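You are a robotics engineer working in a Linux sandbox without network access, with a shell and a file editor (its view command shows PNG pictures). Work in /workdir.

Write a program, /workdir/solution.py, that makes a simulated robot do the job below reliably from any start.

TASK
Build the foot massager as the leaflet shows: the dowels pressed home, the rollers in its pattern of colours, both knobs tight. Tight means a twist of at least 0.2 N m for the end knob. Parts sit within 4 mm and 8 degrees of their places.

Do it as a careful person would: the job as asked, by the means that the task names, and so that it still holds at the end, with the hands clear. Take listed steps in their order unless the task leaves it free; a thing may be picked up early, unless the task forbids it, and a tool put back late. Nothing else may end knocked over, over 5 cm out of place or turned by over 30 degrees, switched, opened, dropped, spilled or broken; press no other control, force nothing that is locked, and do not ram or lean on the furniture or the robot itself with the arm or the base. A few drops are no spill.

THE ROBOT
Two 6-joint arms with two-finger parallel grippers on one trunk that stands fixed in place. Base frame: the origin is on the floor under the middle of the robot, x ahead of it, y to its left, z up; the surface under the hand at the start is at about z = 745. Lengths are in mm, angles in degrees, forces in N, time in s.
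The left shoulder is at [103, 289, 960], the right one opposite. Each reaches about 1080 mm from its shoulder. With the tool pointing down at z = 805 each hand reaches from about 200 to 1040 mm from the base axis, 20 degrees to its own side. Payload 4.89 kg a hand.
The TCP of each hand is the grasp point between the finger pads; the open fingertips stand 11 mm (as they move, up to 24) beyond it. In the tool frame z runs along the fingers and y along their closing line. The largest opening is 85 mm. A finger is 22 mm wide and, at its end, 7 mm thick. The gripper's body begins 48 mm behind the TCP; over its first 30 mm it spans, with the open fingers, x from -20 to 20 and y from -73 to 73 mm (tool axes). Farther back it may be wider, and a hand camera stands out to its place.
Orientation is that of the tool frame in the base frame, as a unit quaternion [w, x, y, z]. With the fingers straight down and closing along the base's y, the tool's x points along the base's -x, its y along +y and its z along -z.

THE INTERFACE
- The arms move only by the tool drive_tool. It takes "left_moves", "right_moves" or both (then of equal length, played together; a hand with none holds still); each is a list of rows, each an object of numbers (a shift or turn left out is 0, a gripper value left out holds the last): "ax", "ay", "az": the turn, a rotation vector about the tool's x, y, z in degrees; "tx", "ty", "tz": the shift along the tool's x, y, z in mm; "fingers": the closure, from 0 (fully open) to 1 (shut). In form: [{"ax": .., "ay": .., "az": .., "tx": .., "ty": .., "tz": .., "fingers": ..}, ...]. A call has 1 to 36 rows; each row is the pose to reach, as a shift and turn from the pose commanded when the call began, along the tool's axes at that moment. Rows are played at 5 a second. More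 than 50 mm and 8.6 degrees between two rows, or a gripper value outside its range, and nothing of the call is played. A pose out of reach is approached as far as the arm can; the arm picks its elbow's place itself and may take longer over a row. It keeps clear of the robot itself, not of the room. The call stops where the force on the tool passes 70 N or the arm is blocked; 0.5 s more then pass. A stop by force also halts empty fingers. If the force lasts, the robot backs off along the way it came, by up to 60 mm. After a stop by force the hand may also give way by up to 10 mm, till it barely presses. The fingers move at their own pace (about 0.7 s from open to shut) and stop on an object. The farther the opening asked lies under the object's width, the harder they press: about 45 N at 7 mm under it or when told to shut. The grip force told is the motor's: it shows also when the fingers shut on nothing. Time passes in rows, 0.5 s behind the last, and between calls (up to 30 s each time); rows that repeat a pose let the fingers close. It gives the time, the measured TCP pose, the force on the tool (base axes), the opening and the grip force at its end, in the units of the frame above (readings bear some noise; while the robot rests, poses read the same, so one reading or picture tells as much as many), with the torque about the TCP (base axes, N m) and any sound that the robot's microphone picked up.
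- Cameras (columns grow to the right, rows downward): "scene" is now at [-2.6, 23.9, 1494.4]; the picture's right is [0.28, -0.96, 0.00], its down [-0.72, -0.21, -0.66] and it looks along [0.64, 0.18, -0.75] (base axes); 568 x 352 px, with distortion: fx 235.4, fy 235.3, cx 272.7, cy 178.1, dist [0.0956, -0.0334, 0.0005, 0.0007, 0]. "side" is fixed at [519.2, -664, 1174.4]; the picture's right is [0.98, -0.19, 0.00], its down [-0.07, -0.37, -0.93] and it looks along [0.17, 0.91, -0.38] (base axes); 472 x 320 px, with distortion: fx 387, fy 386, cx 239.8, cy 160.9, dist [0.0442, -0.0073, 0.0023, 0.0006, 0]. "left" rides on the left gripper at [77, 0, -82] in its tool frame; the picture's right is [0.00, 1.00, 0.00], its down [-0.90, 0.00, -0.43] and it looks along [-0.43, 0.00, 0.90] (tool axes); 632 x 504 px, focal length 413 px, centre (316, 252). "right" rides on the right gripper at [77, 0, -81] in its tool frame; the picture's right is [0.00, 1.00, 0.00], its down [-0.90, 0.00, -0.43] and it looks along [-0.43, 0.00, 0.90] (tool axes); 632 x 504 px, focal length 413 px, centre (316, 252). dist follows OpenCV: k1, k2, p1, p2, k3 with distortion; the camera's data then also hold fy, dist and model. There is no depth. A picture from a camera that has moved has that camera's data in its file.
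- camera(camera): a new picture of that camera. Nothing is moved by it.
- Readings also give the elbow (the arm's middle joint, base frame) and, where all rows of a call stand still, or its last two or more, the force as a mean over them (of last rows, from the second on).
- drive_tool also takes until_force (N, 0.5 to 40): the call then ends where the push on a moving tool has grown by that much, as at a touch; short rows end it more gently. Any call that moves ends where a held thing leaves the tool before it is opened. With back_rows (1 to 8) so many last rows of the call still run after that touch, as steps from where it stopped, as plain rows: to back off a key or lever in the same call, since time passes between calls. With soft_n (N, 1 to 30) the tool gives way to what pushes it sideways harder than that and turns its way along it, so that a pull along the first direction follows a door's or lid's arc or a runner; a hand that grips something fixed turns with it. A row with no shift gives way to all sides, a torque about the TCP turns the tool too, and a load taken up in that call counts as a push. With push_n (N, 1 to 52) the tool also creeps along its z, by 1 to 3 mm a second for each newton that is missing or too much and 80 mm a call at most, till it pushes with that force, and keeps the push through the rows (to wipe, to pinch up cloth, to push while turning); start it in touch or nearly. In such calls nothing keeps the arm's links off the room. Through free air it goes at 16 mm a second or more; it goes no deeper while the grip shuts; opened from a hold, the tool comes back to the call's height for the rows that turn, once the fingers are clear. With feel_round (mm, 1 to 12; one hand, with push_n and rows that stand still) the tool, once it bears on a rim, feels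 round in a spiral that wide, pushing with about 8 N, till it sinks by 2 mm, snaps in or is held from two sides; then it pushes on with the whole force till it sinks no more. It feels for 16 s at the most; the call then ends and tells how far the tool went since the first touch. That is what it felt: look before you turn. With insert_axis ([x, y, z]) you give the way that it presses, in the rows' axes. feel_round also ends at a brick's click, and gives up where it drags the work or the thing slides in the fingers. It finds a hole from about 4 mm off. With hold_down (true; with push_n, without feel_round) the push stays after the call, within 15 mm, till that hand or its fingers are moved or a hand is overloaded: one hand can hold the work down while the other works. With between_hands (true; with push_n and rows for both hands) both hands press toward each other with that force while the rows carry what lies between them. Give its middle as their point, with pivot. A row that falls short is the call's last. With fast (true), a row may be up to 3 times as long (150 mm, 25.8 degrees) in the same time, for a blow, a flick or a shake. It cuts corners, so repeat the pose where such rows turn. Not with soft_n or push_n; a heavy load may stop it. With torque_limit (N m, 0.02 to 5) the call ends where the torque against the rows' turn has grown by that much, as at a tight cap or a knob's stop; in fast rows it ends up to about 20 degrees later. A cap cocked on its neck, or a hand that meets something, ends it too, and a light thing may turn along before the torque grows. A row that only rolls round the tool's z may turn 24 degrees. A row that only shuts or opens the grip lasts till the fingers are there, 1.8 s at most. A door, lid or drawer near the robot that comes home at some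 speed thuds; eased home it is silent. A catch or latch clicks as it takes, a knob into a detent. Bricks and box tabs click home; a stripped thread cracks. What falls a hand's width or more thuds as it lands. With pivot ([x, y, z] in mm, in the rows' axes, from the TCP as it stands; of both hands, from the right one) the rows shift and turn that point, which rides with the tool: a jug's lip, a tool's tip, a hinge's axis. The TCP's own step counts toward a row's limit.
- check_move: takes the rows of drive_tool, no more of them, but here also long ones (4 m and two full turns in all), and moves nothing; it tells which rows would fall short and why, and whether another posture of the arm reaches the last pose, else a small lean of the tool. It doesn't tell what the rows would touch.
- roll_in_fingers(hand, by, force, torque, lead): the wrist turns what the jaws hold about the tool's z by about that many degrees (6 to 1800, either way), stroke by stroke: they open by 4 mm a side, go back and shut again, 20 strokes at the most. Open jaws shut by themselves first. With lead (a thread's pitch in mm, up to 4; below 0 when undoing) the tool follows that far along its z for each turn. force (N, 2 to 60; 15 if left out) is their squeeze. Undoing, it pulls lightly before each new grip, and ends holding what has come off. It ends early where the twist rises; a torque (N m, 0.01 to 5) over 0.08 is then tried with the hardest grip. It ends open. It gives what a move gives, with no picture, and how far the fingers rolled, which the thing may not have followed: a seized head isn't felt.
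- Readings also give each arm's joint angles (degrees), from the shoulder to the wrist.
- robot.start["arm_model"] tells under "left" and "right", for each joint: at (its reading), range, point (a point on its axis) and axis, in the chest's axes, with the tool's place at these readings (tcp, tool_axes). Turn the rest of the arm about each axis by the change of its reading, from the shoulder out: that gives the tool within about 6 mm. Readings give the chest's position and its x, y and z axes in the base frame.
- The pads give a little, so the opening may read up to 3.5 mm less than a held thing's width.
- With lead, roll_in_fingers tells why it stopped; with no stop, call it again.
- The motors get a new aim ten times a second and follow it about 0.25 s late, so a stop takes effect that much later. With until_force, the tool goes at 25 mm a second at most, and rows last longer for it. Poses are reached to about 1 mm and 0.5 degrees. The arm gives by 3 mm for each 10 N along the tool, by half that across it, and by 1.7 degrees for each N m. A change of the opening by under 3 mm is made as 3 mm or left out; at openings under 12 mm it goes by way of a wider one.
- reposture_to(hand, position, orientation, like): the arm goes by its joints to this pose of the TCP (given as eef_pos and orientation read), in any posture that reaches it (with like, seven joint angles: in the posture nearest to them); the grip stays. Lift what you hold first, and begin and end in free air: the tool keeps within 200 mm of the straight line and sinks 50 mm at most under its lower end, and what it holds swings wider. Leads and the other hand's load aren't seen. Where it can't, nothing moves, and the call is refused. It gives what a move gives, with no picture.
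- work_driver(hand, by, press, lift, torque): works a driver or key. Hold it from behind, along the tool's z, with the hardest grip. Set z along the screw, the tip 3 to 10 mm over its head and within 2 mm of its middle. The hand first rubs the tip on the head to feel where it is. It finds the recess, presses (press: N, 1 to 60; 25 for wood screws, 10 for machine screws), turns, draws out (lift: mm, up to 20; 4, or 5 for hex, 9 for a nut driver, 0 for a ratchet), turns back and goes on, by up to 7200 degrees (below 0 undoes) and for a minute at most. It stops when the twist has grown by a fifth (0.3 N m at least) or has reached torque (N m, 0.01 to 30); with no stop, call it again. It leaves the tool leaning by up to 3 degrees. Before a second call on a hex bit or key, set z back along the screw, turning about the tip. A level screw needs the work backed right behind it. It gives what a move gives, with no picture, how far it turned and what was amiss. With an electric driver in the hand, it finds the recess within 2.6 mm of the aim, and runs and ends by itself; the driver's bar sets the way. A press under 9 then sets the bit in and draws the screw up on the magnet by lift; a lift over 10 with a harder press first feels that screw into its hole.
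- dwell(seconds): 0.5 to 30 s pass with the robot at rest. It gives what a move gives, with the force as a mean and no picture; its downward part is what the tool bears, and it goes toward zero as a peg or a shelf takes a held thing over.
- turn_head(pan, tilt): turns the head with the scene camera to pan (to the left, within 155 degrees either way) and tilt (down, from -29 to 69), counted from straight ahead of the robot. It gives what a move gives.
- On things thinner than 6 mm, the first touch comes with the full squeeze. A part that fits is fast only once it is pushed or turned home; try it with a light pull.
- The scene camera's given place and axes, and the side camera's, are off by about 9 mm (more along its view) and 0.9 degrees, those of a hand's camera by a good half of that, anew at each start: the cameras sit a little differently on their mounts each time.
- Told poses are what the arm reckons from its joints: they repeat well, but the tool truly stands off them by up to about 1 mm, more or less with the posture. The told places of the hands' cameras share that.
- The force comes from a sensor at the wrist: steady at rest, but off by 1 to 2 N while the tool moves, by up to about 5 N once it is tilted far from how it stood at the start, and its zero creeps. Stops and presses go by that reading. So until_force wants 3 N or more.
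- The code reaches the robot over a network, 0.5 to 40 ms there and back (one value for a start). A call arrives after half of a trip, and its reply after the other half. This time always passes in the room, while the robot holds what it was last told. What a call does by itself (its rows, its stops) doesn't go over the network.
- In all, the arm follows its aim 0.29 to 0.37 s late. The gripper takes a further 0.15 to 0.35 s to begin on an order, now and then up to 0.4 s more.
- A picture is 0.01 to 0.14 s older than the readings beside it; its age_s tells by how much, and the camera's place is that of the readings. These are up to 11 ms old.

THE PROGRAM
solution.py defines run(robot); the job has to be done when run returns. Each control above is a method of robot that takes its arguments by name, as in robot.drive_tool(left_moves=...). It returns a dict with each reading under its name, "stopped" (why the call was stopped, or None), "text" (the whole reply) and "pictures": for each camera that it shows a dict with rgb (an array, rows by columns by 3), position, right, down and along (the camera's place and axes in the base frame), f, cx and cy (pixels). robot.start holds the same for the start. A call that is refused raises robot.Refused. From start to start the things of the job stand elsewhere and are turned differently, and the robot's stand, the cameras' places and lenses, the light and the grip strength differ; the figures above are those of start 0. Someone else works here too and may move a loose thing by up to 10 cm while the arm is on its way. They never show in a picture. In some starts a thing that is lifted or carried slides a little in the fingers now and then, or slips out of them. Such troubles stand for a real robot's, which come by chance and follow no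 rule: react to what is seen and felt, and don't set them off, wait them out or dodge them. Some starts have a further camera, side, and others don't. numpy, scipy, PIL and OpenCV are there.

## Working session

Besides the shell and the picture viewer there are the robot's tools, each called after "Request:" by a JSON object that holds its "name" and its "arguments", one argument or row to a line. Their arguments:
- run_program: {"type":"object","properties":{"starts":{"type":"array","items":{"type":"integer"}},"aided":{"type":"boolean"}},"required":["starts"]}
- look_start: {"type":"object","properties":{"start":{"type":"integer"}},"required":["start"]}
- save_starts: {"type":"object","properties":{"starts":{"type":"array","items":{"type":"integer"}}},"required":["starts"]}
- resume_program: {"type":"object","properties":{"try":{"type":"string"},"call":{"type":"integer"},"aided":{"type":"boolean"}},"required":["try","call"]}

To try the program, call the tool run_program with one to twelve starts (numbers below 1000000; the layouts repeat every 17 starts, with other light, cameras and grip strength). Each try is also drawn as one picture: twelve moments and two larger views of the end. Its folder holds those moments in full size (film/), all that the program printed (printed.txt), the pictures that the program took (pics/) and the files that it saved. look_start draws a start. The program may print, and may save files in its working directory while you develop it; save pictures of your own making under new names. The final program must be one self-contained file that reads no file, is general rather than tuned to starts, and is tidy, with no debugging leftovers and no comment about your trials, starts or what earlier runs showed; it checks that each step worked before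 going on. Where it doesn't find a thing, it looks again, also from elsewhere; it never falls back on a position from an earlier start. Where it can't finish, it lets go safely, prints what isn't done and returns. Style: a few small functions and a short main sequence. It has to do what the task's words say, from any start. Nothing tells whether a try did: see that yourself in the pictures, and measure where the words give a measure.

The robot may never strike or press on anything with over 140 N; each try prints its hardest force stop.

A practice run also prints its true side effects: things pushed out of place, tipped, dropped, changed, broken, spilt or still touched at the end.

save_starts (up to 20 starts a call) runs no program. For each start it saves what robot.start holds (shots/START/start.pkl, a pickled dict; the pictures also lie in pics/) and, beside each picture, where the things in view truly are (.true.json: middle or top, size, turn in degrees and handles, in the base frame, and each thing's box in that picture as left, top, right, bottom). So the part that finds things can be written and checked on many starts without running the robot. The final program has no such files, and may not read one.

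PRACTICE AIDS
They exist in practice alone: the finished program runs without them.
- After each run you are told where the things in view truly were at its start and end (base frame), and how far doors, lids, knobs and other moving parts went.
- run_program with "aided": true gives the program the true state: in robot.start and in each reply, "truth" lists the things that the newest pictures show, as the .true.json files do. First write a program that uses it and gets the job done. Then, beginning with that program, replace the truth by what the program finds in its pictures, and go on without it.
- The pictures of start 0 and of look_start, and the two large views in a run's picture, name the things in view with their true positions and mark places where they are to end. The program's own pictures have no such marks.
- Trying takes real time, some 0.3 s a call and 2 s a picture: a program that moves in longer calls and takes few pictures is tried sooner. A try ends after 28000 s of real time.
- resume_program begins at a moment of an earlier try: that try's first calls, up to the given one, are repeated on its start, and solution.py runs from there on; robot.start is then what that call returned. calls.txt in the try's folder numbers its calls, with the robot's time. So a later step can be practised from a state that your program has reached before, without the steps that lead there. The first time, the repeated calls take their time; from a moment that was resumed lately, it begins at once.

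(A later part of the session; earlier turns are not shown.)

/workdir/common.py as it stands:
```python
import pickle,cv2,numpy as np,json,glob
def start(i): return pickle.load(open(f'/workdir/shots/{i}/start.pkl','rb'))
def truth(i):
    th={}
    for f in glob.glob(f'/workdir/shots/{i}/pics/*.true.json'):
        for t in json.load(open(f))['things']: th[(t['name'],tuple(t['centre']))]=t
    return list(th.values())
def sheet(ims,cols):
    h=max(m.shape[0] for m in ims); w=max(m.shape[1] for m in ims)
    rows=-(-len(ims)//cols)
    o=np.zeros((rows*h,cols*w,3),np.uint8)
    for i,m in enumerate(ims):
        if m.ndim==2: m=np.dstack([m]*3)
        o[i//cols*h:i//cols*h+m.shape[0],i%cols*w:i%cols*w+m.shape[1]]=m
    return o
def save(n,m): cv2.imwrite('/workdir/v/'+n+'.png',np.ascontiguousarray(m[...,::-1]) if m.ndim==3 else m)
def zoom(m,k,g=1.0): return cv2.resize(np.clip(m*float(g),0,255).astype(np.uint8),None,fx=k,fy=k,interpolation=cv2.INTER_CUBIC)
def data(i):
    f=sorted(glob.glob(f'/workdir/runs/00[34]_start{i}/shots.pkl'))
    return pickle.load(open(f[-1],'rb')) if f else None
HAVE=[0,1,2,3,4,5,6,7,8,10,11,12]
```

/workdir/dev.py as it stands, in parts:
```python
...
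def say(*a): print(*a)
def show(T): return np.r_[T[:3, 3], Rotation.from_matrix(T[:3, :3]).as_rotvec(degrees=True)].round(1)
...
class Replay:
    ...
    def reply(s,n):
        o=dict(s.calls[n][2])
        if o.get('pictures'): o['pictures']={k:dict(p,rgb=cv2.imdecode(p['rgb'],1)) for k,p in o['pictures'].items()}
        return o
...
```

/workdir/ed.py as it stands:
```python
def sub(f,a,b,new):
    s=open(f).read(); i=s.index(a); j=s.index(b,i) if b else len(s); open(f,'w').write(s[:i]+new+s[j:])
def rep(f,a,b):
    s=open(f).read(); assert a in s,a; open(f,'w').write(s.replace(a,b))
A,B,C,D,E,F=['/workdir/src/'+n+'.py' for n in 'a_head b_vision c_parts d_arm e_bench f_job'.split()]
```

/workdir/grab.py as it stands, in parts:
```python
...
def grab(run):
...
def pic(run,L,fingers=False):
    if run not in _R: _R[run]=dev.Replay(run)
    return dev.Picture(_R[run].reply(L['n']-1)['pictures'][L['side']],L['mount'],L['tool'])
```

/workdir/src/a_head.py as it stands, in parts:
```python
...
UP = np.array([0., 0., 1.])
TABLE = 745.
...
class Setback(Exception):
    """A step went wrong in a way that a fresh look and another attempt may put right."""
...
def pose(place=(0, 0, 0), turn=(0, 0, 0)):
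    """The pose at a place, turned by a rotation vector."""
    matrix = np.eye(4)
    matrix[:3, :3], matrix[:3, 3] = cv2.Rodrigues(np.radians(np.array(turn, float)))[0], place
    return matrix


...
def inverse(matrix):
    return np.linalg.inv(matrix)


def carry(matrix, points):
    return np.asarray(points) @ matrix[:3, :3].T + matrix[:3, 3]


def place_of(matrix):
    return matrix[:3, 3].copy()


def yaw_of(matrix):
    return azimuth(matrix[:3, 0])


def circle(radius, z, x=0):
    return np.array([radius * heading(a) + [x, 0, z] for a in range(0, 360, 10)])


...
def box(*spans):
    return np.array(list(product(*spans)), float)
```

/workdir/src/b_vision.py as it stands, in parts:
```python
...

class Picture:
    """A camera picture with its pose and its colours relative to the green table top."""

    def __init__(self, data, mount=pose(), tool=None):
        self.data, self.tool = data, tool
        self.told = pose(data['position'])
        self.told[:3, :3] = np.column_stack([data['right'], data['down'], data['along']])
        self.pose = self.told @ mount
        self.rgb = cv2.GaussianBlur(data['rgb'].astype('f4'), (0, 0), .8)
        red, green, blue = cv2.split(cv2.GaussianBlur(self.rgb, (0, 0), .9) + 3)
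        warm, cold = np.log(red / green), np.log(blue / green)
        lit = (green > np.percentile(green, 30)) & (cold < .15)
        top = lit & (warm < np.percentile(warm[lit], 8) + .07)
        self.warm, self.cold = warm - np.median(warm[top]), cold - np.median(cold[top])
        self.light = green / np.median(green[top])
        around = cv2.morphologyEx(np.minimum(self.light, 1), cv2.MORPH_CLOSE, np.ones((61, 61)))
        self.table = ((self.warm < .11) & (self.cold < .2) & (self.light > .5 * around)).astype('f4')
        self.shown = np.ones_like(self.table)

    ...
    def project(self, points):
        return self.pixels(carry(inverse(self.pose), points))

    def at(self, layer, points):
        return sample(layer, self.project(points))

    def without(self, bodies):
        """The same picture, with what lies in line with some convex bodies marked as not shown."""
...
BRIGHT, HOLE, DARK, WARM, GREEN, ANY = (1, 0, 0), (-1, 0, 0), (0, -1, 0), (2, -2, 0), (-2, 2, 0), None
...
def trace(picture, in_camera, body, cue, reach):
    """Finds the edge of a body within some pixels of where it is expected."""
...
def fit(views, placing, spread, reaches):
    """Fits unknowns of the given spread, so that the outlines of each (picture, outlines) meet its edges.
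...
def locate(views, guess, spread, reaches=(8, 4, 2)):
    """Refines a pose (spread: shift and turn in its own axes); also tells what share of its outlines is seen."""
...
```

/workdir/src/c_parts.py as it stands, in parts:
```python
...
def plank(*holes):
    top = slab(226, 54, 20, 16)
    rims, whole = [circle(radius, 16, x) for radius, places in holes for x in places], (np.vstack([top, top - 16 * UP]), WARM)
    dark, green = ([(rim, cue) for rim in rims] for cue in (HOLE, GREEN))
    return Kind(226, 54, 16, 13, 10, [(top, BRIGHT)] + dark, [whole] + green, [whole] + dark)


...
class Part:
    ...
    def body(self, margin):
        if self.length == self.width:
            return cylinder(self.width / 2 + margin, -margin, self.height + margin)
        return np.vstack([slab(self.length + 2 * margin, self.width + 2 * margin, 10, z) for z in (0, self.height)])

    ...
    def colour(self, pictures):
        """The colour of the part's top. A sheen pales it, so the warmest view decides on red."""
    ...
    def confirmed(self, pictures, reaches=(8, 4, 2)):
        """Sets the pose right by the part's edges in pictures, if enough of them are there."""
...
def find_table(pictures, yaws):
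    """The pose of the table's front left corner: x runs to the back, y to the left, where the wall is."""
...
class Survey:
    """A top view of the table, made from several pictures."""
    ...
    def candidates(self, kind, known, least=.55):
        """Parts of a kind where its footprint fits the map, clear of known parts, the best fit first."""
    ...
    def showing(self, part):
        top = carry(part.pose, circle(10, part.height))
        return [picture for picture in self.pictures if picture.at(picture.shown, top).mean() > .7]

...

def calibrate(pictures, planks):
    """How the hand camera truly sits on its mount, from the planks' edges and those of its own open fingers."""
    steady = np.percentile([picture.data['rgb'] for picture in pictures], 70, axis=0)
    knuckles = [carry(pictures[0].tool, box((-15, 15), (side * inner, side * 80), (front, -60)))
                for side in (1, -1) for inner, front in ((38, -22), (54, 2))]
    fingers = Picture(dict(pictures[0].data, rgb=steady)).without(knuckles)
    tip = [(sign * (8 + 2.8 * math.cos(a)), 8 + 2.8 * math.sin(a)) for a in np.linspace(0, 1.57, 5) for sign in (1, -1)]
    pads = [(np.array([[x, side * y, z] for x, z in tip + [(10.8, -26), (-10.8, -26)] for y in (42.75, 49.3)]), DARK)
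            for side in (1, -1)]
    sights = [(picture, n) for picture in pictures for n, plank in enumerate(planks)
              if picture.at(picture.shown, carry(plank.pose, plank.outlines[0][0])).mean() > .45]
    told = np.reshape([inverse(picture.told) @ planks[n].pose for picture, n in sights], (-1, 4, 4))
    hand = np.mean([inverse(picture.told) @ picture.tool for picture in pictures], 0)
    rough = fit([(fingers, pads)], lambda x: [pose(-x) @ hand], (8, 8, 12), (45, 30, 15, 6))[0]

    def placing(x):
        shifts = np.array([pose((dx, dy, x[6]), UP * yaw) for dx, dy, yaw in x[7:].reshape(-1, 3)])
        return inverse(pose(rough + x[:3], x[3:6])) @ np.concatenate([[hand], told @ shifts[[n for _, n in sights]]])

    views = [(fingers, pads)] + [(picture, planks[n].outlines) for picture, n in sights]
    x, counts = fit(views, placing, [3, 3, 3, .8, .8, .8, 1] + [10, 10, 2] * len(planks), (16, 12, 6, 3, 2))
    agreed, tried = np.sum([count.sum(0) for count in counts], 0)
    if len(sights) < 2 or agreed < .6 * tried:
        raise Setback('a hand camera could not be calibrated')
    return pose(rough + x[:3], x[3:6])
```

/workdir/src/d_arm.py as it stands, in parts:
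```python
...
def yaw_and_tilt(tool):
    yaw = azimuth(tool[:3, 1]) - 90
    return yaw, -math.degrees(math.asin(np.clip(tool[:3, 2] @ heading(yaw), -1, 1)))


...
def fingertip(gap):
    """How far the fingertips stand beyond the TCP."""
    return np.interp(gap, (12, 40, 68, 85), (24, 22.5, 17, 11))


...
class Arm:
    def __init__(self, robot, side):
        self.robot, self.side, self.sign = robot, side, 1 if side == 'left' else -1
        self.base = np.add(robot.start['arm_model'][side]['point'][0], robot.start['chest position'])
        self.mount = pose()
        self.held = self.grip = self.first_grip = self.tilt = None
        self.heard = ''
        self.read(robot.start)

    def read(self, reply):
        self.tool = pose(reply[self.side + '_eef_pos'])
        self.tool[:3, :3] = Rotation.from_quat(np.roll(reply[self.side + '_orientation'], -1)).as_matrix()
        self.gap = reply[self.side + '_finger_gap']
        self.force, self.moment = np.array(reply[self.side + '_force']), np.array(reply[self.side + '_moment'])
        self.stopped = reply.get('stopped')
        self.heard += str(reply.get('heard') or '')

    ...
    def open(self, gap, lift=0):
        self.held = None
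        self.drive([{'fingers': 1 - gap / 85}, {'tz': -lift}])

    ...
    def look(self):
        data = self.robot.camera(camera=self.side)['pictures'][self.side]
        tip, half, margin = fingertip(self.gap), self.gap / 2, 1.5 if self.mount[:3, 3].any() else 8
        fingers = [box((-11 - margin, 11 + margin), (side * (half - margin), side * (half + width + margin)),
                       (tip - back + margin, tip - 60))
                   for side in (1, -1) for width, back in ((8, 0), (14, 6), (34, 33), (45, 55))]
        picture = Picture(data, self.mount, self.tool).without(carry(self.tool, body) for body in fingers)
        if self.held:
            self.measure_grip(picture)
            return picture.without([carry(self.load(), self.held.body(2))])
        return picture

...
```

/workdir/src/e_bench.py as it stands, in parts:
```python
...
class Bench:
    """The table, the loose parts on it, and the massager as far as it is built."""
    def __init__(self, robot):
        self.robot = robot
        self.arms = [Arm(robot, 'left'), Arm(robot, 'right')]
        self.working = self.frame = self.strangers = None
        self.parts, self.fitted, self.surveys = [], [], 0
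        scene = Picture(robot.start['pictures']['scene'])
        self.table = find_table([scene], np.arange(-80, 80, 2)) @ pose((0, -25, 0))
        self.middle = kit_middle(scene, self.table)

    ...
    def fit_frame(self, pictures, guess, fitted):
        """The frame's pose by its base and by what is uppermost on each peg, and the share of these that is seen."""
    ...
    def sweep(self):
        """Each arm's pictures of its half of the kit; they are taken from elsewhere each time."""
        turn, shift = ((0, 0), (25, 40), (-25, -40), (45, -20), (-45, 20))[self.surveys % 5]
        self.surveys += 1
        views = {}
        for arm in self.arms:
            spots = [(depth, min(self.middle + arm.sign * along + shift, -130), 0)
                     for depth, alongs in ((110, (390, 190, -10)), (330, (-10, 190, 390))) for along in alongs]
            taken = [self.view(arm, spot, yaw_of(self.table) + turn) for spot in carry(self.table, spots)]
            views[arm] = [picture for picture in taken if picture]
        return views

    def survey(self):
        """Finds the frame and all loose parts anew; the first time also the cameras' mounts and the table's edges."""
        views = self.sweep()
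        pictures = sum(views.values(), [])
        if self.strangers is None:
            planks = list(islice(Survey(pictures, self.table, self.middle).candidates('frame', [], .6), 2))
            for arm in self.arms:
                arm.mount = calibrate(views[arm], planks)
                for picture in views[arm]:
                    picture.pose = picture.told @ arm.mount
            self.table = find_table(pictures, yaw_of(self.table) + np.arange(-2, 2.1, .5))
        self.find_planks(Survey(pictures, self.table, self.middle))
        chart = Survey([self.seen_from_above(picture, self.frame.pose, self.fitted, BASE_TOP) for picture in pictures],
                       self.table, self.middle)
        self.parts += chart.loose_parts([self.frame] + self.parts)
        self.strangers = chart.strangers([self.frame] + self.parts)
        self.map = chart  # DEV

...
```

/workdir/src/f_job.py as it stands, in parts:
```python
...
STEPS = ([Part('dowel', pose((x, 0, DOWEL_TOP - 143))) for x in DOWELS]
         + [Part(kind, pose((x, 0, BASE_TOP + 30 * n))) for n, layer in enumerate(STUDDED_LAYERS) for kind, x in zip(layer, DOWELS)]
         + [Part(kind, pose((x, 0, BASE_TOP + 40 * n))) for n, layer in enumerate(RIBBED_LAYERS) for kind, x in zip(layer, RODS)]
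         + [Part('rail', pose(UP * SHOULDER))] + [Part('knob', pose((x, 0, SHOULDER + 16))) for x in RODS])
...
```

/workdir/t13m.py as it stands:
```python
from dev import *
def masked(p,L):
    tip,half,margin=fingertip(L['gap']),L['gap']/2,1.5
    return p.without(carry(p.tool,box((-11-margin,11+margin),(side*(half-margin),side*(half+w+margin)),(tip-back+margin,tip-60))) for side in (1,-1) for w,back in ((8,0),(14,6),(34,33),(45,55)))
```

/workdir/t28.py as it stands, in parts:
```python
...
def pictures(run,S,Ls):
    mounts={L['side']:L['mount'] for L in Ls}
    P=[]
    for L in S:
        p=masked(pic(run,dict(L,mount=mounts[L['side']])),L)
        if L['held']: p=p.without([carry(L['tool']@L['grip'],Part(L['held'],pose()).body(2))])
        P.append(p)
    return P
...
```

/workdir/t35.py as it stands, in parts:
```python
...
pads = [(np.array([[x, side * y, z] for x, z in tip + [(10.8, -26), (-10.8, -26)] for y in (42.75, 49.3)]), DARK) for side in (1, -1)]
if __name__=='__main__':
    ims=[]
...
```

View /workdir/v/a.png

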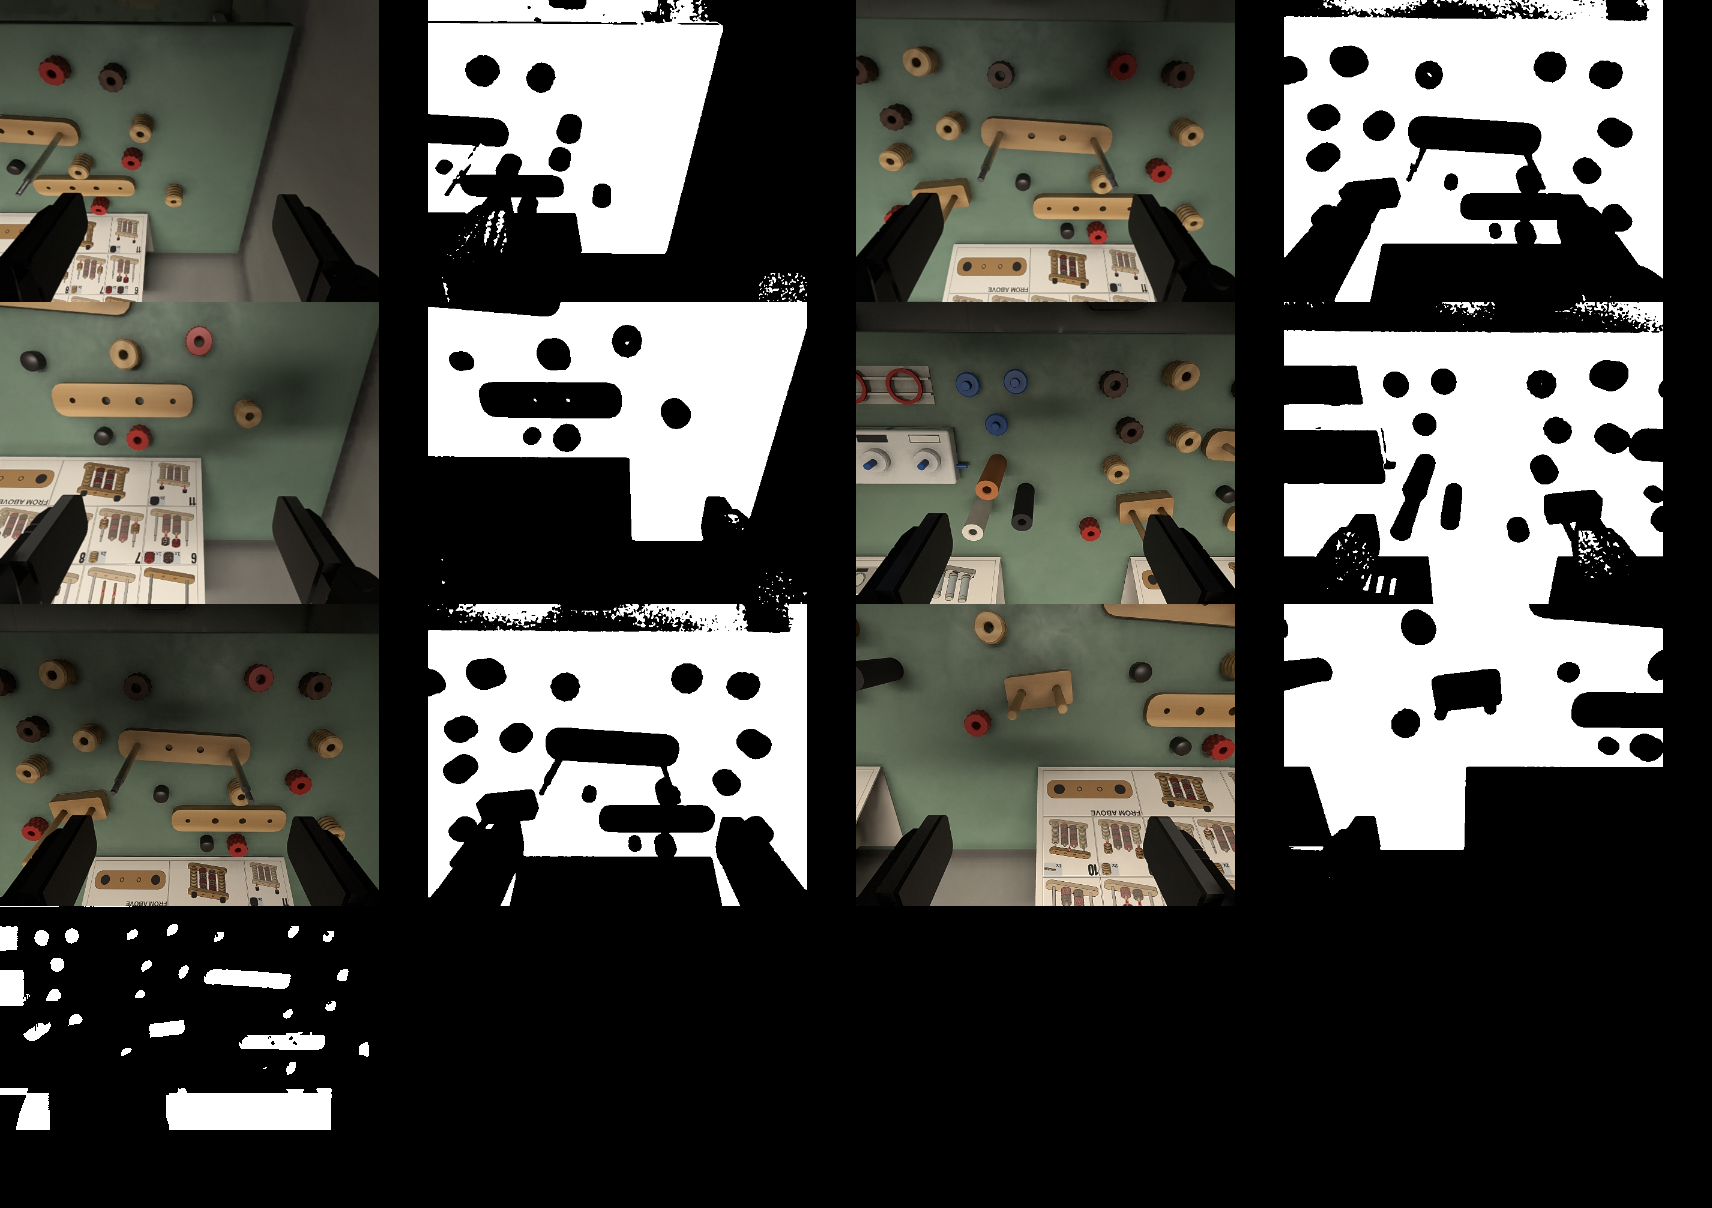

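```bash
cd /workdir && cp -r src src_018 && python3 - <<'E'
from ed import *
sub(B,"class Picture:","        self.rgb = cv2","""def told_pose(data):
    camera = pose(data['position'])
    camera[:3, :3] = np.column_stack([data['right'], data['down'], data['along']])
    return camera


class Picture:
    \"\"\"A camera picture with its pose and its colours relative to the green table top.\"\"\"

    def __init__(self, data, mount, tool=pose()):
        self.data, self.tool, self.pose = data, tool, tool @ mount
""") if False else None
s=open(B).read()
i=s.index("class Picture:"); j=s.index("        self.rgb = cv2")
s=s[:i]+'''def told_pose(data):
    camera = pose(data['position'])
    camera[:3, :3] = np.column_stack([data['right'], data['down'], data['along']])
    return camera


class Picture:
    """A camera picture with its pose and its colours relative to the green table top."""

    def __init__(self, data, mount, tool=pose()):
        self.data, self.tool, self.pose = data, tool, tool @ mount
'''+s[j:]
open(B,'w').write(s)
sub(C,"def calibrate(",None,'''def open_fingers(pictures, mount):
    """What stays the same in a hand's pictures, with the outlines of the open finger pads."""
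    steady = dict(pictures[0].data, rgb=np.percentile([picture.data['rgb'] for picture in pictures], 70, axis=0))
    knuckles = [box((-15, 15), (side * inner, side * 80), (front, -60))
                for side in (1, -1) for inner, front in ((38, -22), (54, 2))]
    tip = [(sign * (8 + 2.8 * math.cos(a)), 8 + 2.8 * math.sin(a)) for a in np.linspace(0, 1.57, 5) for sign in (1, -1)]
    pads = [(np.array([[x, side * y, z] for x, z in tip + [(10.8, -26), (-10.8, -26)] for y in (42.75, 49.3)]), DARK)
            for side in (1, -1)]
    return Picture(steady, mount).without(knuckles), pads


def remount(pictures, mount):
    for picture in pictures:
        picture.pose = picture.tool @ mount
    return mount


def calibrate(pictures, mount, table, middle):
    """How a hand camera truly sits on its tool, from the planks' edges and those of its own open fingers."""
    fingers = open_fingers(pictures, mount)
    shift, _ = fit([fingers], lambda x: [inverse(mount @ pose(x))], (8, 8, 12), (45, 30, 15, 6))
    mount = remount(pictures, mount @ pose(shift))
    chart = Survey(pictures, table, middle)
    planks = [plank for plank in chart.candidates('frame', [], .5) if plank.colour(chart.showing(plank)) == 'wood'][:2]
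    sights = [(picture, n) for picture in pictures for n, plank in enumerate(planks)
              if picture.at(picture.shown, carry(plank.pose, plank.outlines[0][0])).mean() > .45]
    if len(sights) < 2:
        raise Setback('a hand camera saw too little to be calibrated')
    in_tool = np.array([inverse(picture.tool) @ planks[n].pose for picture, n in sights])

    def placing(x):
        shifts = np.array([pose((dx, dy, x[6]), UP * yaw) for dx, dy, yaw in x[7:].reshape(-1, 3)])
        return inverse(mount @ pose(x[:3], x[3:6])) @ np.r_[[pose()], in_tool @ shifts[[n for _, n in sights]]]

    views = [fingers] + [(picture, planks[n].outlines) for picture, n in sights]
    x, counts = fit(views, placing, [3, 3, 3, .8, .8, .8, 1] + [10, 10, 2] * len(planks), (16, 12, 6, 3, 2))
    agreed, tried = np.sum([count.sum(0) for count in counts], 0)
    say('  calib', len(planks), len(sights), shift.round(1), x.round(1), round(agreed / tried, 2), counts[0].sum(0))  # DEV
    if agreed < .6 * tried:
        raise Setback('a hand camera could not be calibrated')
    return remount(pictures, mount @ pose(x[:3], x[3:6]))
''')
rep(D,"""        self.mount = pose()
""","")
rep(D,"""        self.read(robot.start)
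""","""        self.read(robot.start)
        self.mount, self.mount_error = inverse(self.tool) @ told_pose(robot.start['pictures'][side]), 8
""")
rep(D,"1.5 if self.mount[:3, 3].any() else 8","self.mount_error")
rep(E,"scene = Picture(robot.start['pictures']['scene'])","scene = Picture(data := robot.start['pictures']['scene'], told_pose(data))")
sub(E,"            planks = list(islice(Survey(pictures, self.table, self.middle).candidates('frame', [], .6), 2))","            self.table = find_table(pictures","""            for arm in self.arms:
                arm.mount, arm.mount_error = calibrate(views[arm], arm.mount, self.table, self.middle), 1.5
""")
E
cat > t40.py <<'E'
# recalibrates old runs with the current code and measures the bias against the truth
from dev import *
from grab import grab
from t13m import masked
import dev,os
def mask(p,gap,margin):
    tip,half=fingertip(gap),gap/2
    return p.without(carry(p.tool,box((-11-margin,11+margin),(side*(half-margin),side*(half+w+margin)),(tip-back+margin,tip-60))) for side in (1,-1) for w,back in ((8,0),(14,6),(34,33),(45,55)))
class Old:
    def __init__(s,run):
        s.run=run; s.r=Replay(run); s.Ls=grab(run); s.b=Bench(s.r); s.arms={a.side:a for a in s.b.arms}; s.V={}
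        for a in s.b.arms:
            P=s.V[a.side]=[s.pic(L,8) for L in s.Ls if L['side']==a.side and L['n']<28]
            a.mount=calibrate(P,a.mount,s.b.table,s.b.middle)
    def pic(s,L,margin=1.5):
        return mask(Picture(s.r.reply(L['n']-1)['pictures'][L['side']],s.arms[L['side']].mount,L['tool']),L['gap'],margin)
def near(L,p):
    t=min(L['truth'],key=lambda t:np.linalg.norm(np.array(t['centre'])-p)); return np.array(t['centre']),t['name']
def bias(o):
    R={}
    for i,L in enumerate(o.Ls):
        yaw,tilt=yaw_and_tilt(L['tool']); H=pose(turn=-UP*yaw)[:3,:3]
        if L['fn']=='pick':
            q=Part(*L['part'])
            if q.confirmed([o.pic(L)],(16,8,4,2)):
                c=q.place+UP*q.height/2; t,n=near(L,c)
                if np.linalg.norm(c-t)<8: R.setdefault((L['side'],'pick'),[]).append(H@(c-t))
        if L['fn']=='aim' and L['held']:
            p=o.pic(L); q=Part(L['held'],pose()); m=pose(UP*q.grip_height)
            f,sh=locate([(p,[(b-place_of(m),c) for b,c in q.in_hand])],L['tool']@L['grip']@m,(3,1,3,.3,3,.3),(20,10,5,3))
            c=carry(f@inverse(m),UP*q.height/2); t,n=near(L,c)
            hand=sh>.65 and np.linalg.norm(c-t)<8
            if hand: R.setdefault((L['side'],'hand'),[]).append(H@(c-t))
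            tr=[t for t in L['truth'] if 'frame' in t['name']]
            if tr and len(L['fitted'])<17:
                F,sh=o.b.fit_frame([p.without([carry(f@inverse(m),q.body(2))])],L['frame'],STEPS[:len(L['fitted'])])
                e=H@(place_of(F)-[*tr[0]['centre'][:2],TABLE]); R.setdefault((L['side'],'frame'),[]).append(e)
    for k in sorted(R): print(o.run,k,len(R[k]),np.mean(R[k],0).round(1),np.std(R[k],0).round(1))
if __name__=='__main__':
    for run in sys.argv[1:]: bias(Old(run))
E
python3 t40.py 018_start33 018_start26 018_start29 018_start21 018_start20 018_start19
```

```text
  calib 2 9 [5.9 3.7 4.8] [-1.   0.6 -0.4  0.2  0.3 -0.5 -0.5  3.4  0.7 -0.7  2.8  3.5  0.1] 0.96 [133 173]
  calib 2 6 [-0.3 -2.7  6.9] [-1.2  2.  -0.6  1.2  0.5 -0.3 -0.  -1.6 10.9  0.1 -1.5  8.1 -0.7] 0.94 [129 148]
  calib 2 8 [ 3.3  3.2 -2.2] [-1.7 -0.3 -0.1 -0.2  0.8 -0.  -0.   5.7  0.9  0.7  3.5  2.5 -1.1] 0.97 [164 188]
  calib 2 6 [-3.6 -0.4 -2.1] [-1.6 -0.6  0.1 -0.5  0.7 -0.2 -0.   3.3 -0.7  0.6  4.2 -0.9 -1.1] 0.95 [146 187]
018_start26 ('left', 'frame') 13 [-0.4 -0.2 -0.2] [0.5 0.5 0.6]
018_start26 ('left', 'hand') 13 [-0.3 -0.1 -0.5] [0.4 0.4 0.4]
018_start26 ('left', 'pick') 10 [ 0. -0.  0.] [0.4 0.5 0. ]
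018_start26 ('right', 'frame') 7 [-0.5  0.1  0.1] [0.4 0.3 0.3]
018_start26 ('right', 'hand') 5 [ 0.7  0.  -1.3] [0.4 0.4 0.4]
018_start26 ('right', 'pick') 5 [-0.6 -0.   0. ] [0.3 0.3 0. ]
  calib 2 8 [-2.6 -1.7 -4.3] [-1.1  0.9 -0.6  0.4  0.1 -0.9 -0.4 -2.8  1.3  1.3  0.7  3.1 -0. ] 0.96 [143 186]
  calib 2 5 [ 1.5  2.3 -7.5] [-0.7 -0.3  0.  -0.1  0.2 -0.3  0.2 -1.3  1.4  1.5 -2.1  3.4  0. ] 0.96 [173 205]
018_start29 ('left', 'frame') 13 [ 0.4 -0.9 -0.4] [0.9 0.6 0.8]
018_start29 ('left', 'hand') 13 [ 1.3 -1.  -1.2] [0.9 0.5 0.4]
018_start29 ('left', 'pick') 10 [-1.3 -1.2  0. ] [1.1 0.8 0. ]
018_start29 ('right', 'frame') 7 [-0.4  0.1  0.2] [0.3 0.3 0.4]
018_start29 ('right', 'hand') 5 [ 0.3  0.2 -0.3] [0.6 0.2 0.1]
018_start29 ('right', 'pick') 6 [-0.1  0.   0. ] [0.2 0.3 0. ]
  calib 2 9 [ 0.7 -3.5  2.7] [-0.7  0.6 -0.4  0.2  0.2 -0.3  0.9  1.6  3.6 -0.1  0.8  3.3 -0.2] 0.97 [136 161]
  calib 2 7 [ 4.7 -0.3  2.3] [-0.8 -0.4 -0.3 -0.3  0.5  0.3  0.6  2.2 -0.1 -0.3  3.8 -0.2 -0.2] 0.95 [132 171]
018_start21 ('left', 'frame') 14 [1.6 1.2 0.7] [0.4 1.2 0.6]
018_start21 ('left', 'hand') 14 [ 1.4 -0.3  0.6] [0.3 0.3 0.2]
018_start21 ('left', 'pick') 15 [ 0.9 -0.7  0. ] [0.9 0.7 0. ]
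018_start21 ('right', 'frame') 4 [ 0.  -0.9  0. ] [0.4 0.2 0.6]
018_start21 ('right', 'hand') 2 [ 0.6 -0.1  0.1] [0.2 0.5 0. ]
018_start21 ('right', 'pick') 2 [ 0.2 -0.4  0. ] [0.2 0.  0. ]
  calib 2 9 [-5.2 -0.7 -1.7] [-0.8 -1.6  0.9 -0.8  0.1 -0.5 -0.3  3.2 -2.6  0.4  1.8 -5.6 -0. ] 0.96 [140 180]
  calib 2 8 [-0.   0.9 -8.1] [-1.  -0.3 -0.1 -0.3  0.4 -0.1  0.4  1.   1.  -0.   1.6  0.6  0.2] 0.94 [152 205]
018_start20 ('left', 'frame') 3 [ 0.9 -0.9 -0.5] [0.3 0.4 0.4]
018_start20 ('left', 'hand') 2 [ 0.6  0.2 -1.9] [0.1 0.3 0.2]
018_start20 ('left', 'pick') 6 [-0.1 -0.4  0. ] [0.4 0.2 0. ]
018_start20 ('right', 'frame') 5 [-0.6 -0.1  0.1] [0.2 0.4 0.3]
018_start20 ('right', 'hand') 3 [ 0.2 -0.5 -0.5] [0.4 0.3 0.2]
018_start20 ('right', 'pick') 3 [-0.1 -0.   0. ] [0.2 0.1 0. ]
  calib 2 10 [-1.  -3.5  0.7] [ 0.1  0.1  0.3  0.1 -0.1 -0.  -0.4 -2.2  3.7 -0.9  1.7  1.  -1.8] 0.96 [132 169]
  calib 2 7 [-2.  -1.6  1.8] [-0.2 -0.4 -0.2 -0.3 -0.1 -0.3 -0.2 -3.9  0.5 -1.  -1.2 -0.7  1.1] 0.95 [140 173]
018_start19 ('left', 'frame') 1 [ 0.2 -0.9  0.2] [0. 0. 0.]
018_start19 ('right', 'frame') 1 [-0.5 -0.3  0.2] [0. 0. 0.]
```

```bash
cd /workdir && cat > t41.py <<'E'
from t40 import *
dev.say=lambda *a:None
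def frames(o,lo=0):
    rail=[]
    for i,L in enumerate(o.Ls[:-1]):
        if L['frame'] is None or L['fn'] not in('aim','view') or (L['fn']=='view' and L['tool'][2,3]>TABLE+300): continue
        n=len(L['fitted'])+(L['fn']=='view' and o.Ls[i-1]['fn'] in('aim','feel_in'))
        if n<lo: continue
        p=o.pic(L); tr=[t for t in L['truth'] if 'frame' in t['name']]
        if L['held']: p=p.without([carry(L['tool']@o.Ls[i+1]['grip'] if o.Ls[i+1]['side']==L['side'] else L['tool']@L['grip'],Part(L['held'],pose()).body(2))])
        if not tr: continue
        yaw=tr[0]['yaw']+180*round((yaw_of(L['frame'])-tr[0]['yaw'])/180); T=pose([*tr[0]['centre'][:2],TABLE],UP*yaw)
        yield L,p,n,T
        if L['held']=='rail':
            rail.append(p)
            if o.Ls[i+1]['fn']!='aim': yield dict(L,fn='ALL'),rail,n,T; rail=[]
if __name__=='__main__':
  for run in sys.argv[2:]:
    o=Old(run); print(run)
    for L,p,n,T in frames(o,int(sys.argv[1])):
        F,sh=o.b.fit_frame(p if isinstance(p,list) else [p],L['frame'],STEPS[:n]); print(L['n'],L['side'][0],L['fn'],n,np.round(yaw_and_tilt(L['tool'])),show(inverse(T)@F)[[0,1,2,5]],round(sh,2))
E
python3 t41.py 12 018_start21 018_start29
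```

```text
018_start21
330 l view 12 [-61.  -0.] [-1.3 -1.9  1.2 -0.8] 0.62
366 r view 12 [-10. -28.] [-0.5  0.5  0.1 -0.3] 0.83
376 l aim 12 [-60.   0.] [-1.3 -1.9  0.7  0.3] 0.8
384 l view 13 [-60.  -0.] [-1.2 -1.   1.2 -0.2] 0.7
393 l aim 13 [-60.  -7.] [-1.5 -2.4 -0.7 -1. ] 0.73
401 l view 14 [-61.  -0.] [-0.6 -2.8  1.1 -1.5] 0.6
410 l aim 14 [-62.  -7.] [-0.5 -1.1  0.6 -0.2] 0.66
418 l view 15 [-61.  -0.] [-1.  -1.4  1.3 -0.3] 0.74
427 l aim 15 [-90.   7.] [-1.1 -2.7  0.7 -1.2] 0.63
436 l view 16 [-91.   0.] [-2.3 -3.1  1.3 -1.3] 0.64
445 l aim 16 [-91.  21.] [-1.4 -2.4  1.5  1. ] 0.68
447 l aim 16 [-92.  21.] [-1.7 -3.5  0.7 -1.3] 0.58
447 l ALL 16 [-92.  21.] [-1.4 -2.5  1.2  0.5] 0.6
480 l view 17 [-90.  -0.] [-0.7 -1.4  0.4 -0. ] 1.0
489 l aim 17 [-0.  0.] [-0.5 -1.   0.3 -0. ] 1.0
499 l view 18 [-167.   -0.] [-1.5 -1.7  0.3 -0.3] 0.79
547 l view 17 [-12.  -0.] [-1.8 -1.3  0.5  0.2] 0.72
570 l aim 18 [-16.  -0.] [-1.8 -1.2  0.5  0.3] 0.77
579 l view 19 [-179.   -0.] [-1.3 -1.7  0.9  0.6] 0.78
018_start29
299 l view 12 [-50.  -0.] [-0.7  1.   0.3 -0.3] 0.72
308 l aim 12 [-49.   0.] [-1.5  0.2 -2.  -0.6] 0.81
316 l view 13 [-50.  -0.] [-1.3  0.4 -1.8 -0.6] 0.75
325 l aim 13 [ 70. -35.] [-2.   1.  -0.4 -0.7] 0.75
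333 l view 14 [71. -0.] [-1.3  1.2 -0.1 -0.5] 0.76
342 l aim 14 [-50. -21.] [ 0.4  1.   0.8 -0.3] 0.69
350 l view 15 [-49.  -0.] [-1.3  0.1 -0.6 -0.4] 0.85
360 r aim 15 [ 71. -28.] [-0.4 -0.   0.5 -0.2] 0.77
369 r view 16 [71. -0.] [ 0.4 -0.2  0.4 -0.2] 0.82
379 l aim 16 [-79.  14.] [-0.9 -0.  -0.2 -0.5] 0.71
381 l aim 16 [-79.  14.] [-1.3  0.  -0.6 -0.2] 0.74
383 l aim 16 [-79.  14.] [-1.1  0.3  0.3 -0.2] 0.74
385 l aim 16 [-79.  14.] [-0.8  0.4  0.  -0.3] 0.76
385 l ALL 16 [-79.  14.] [-1.1  0.3  0.2 -0.3] 0.74
402 l view 17 [-79.   0.] [-2.3 -0.  -1.2  0. ] 1.0
411 l aim 17 [-4. -0.] [-2.1 -0.1 -1.4 -0. ] 0.98
420 l view 18 [-166.    0.] [-2.1 -0.2 -1.1 -0.3] 0.72
468 l view 17 [-8.  0.] [-2.3  3.4  0.7 -1.6] 0.26
506 r view 18 [-25.  -0.] [-0.2  0.2 -0.2  0.5] 1.0
516 l aim 18 [-13.   0.] [-2.1  0.3 -1.2  0.4] 1.0
528 l view 19 [-178.    0.] [-1.8  0.2 -1.   0.1] 0.71
```

```bash
cd /workdir && cat > t42.py <<'E'
from t41 import *
o=Old(sys.argv[1]); ns=list(map(int,sys.argv[2:])); ims=[]
for L,p,n,T in frames(o,0):
    if L['n'] not in ns or isinstance(p,list): continue
    got=[]; ol=dev.locate
    dev.locate=lambda views,*a:(got.append(views),ol(views,*a))[1]
    F,sh=o.b.fit_frame([p],L['frame'],STEPS[:n]); dev.locate=ol
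    for X in (F,T):
        im=zoom(p.data['rgb'],3,1.5)
        for pc,outl in got[0]:
            for b,c in outl:
                e=trace(pc,inverse(pc.pose)@X,b,c,2)
                h=cv2.convexHull(((pc.project(carry(X,b))+.5)*3*16).astype('i4')); cv2.polylines(im,[h],True,(0,255,255),1,cv2.LINE_AA,4)
                for u in e.pixels: cv2.circle(im,tuple(((u+.5)*3).astype(int)),1,(255,0,255),-1)
        c=(p.project(carry(T,[(0,0,90)]))[0]*3).astype(int); x0=np.clip(c[0]-480,0,1896-960); y0=np.clip(c[1]-400,0,1512-800)
        ims.append(im[y0:y0+800,x0:x0+960])
save('a',sheet(ims,2))
E
python3 t42.py 018_start21 436 447
```

```text
(no output)
```

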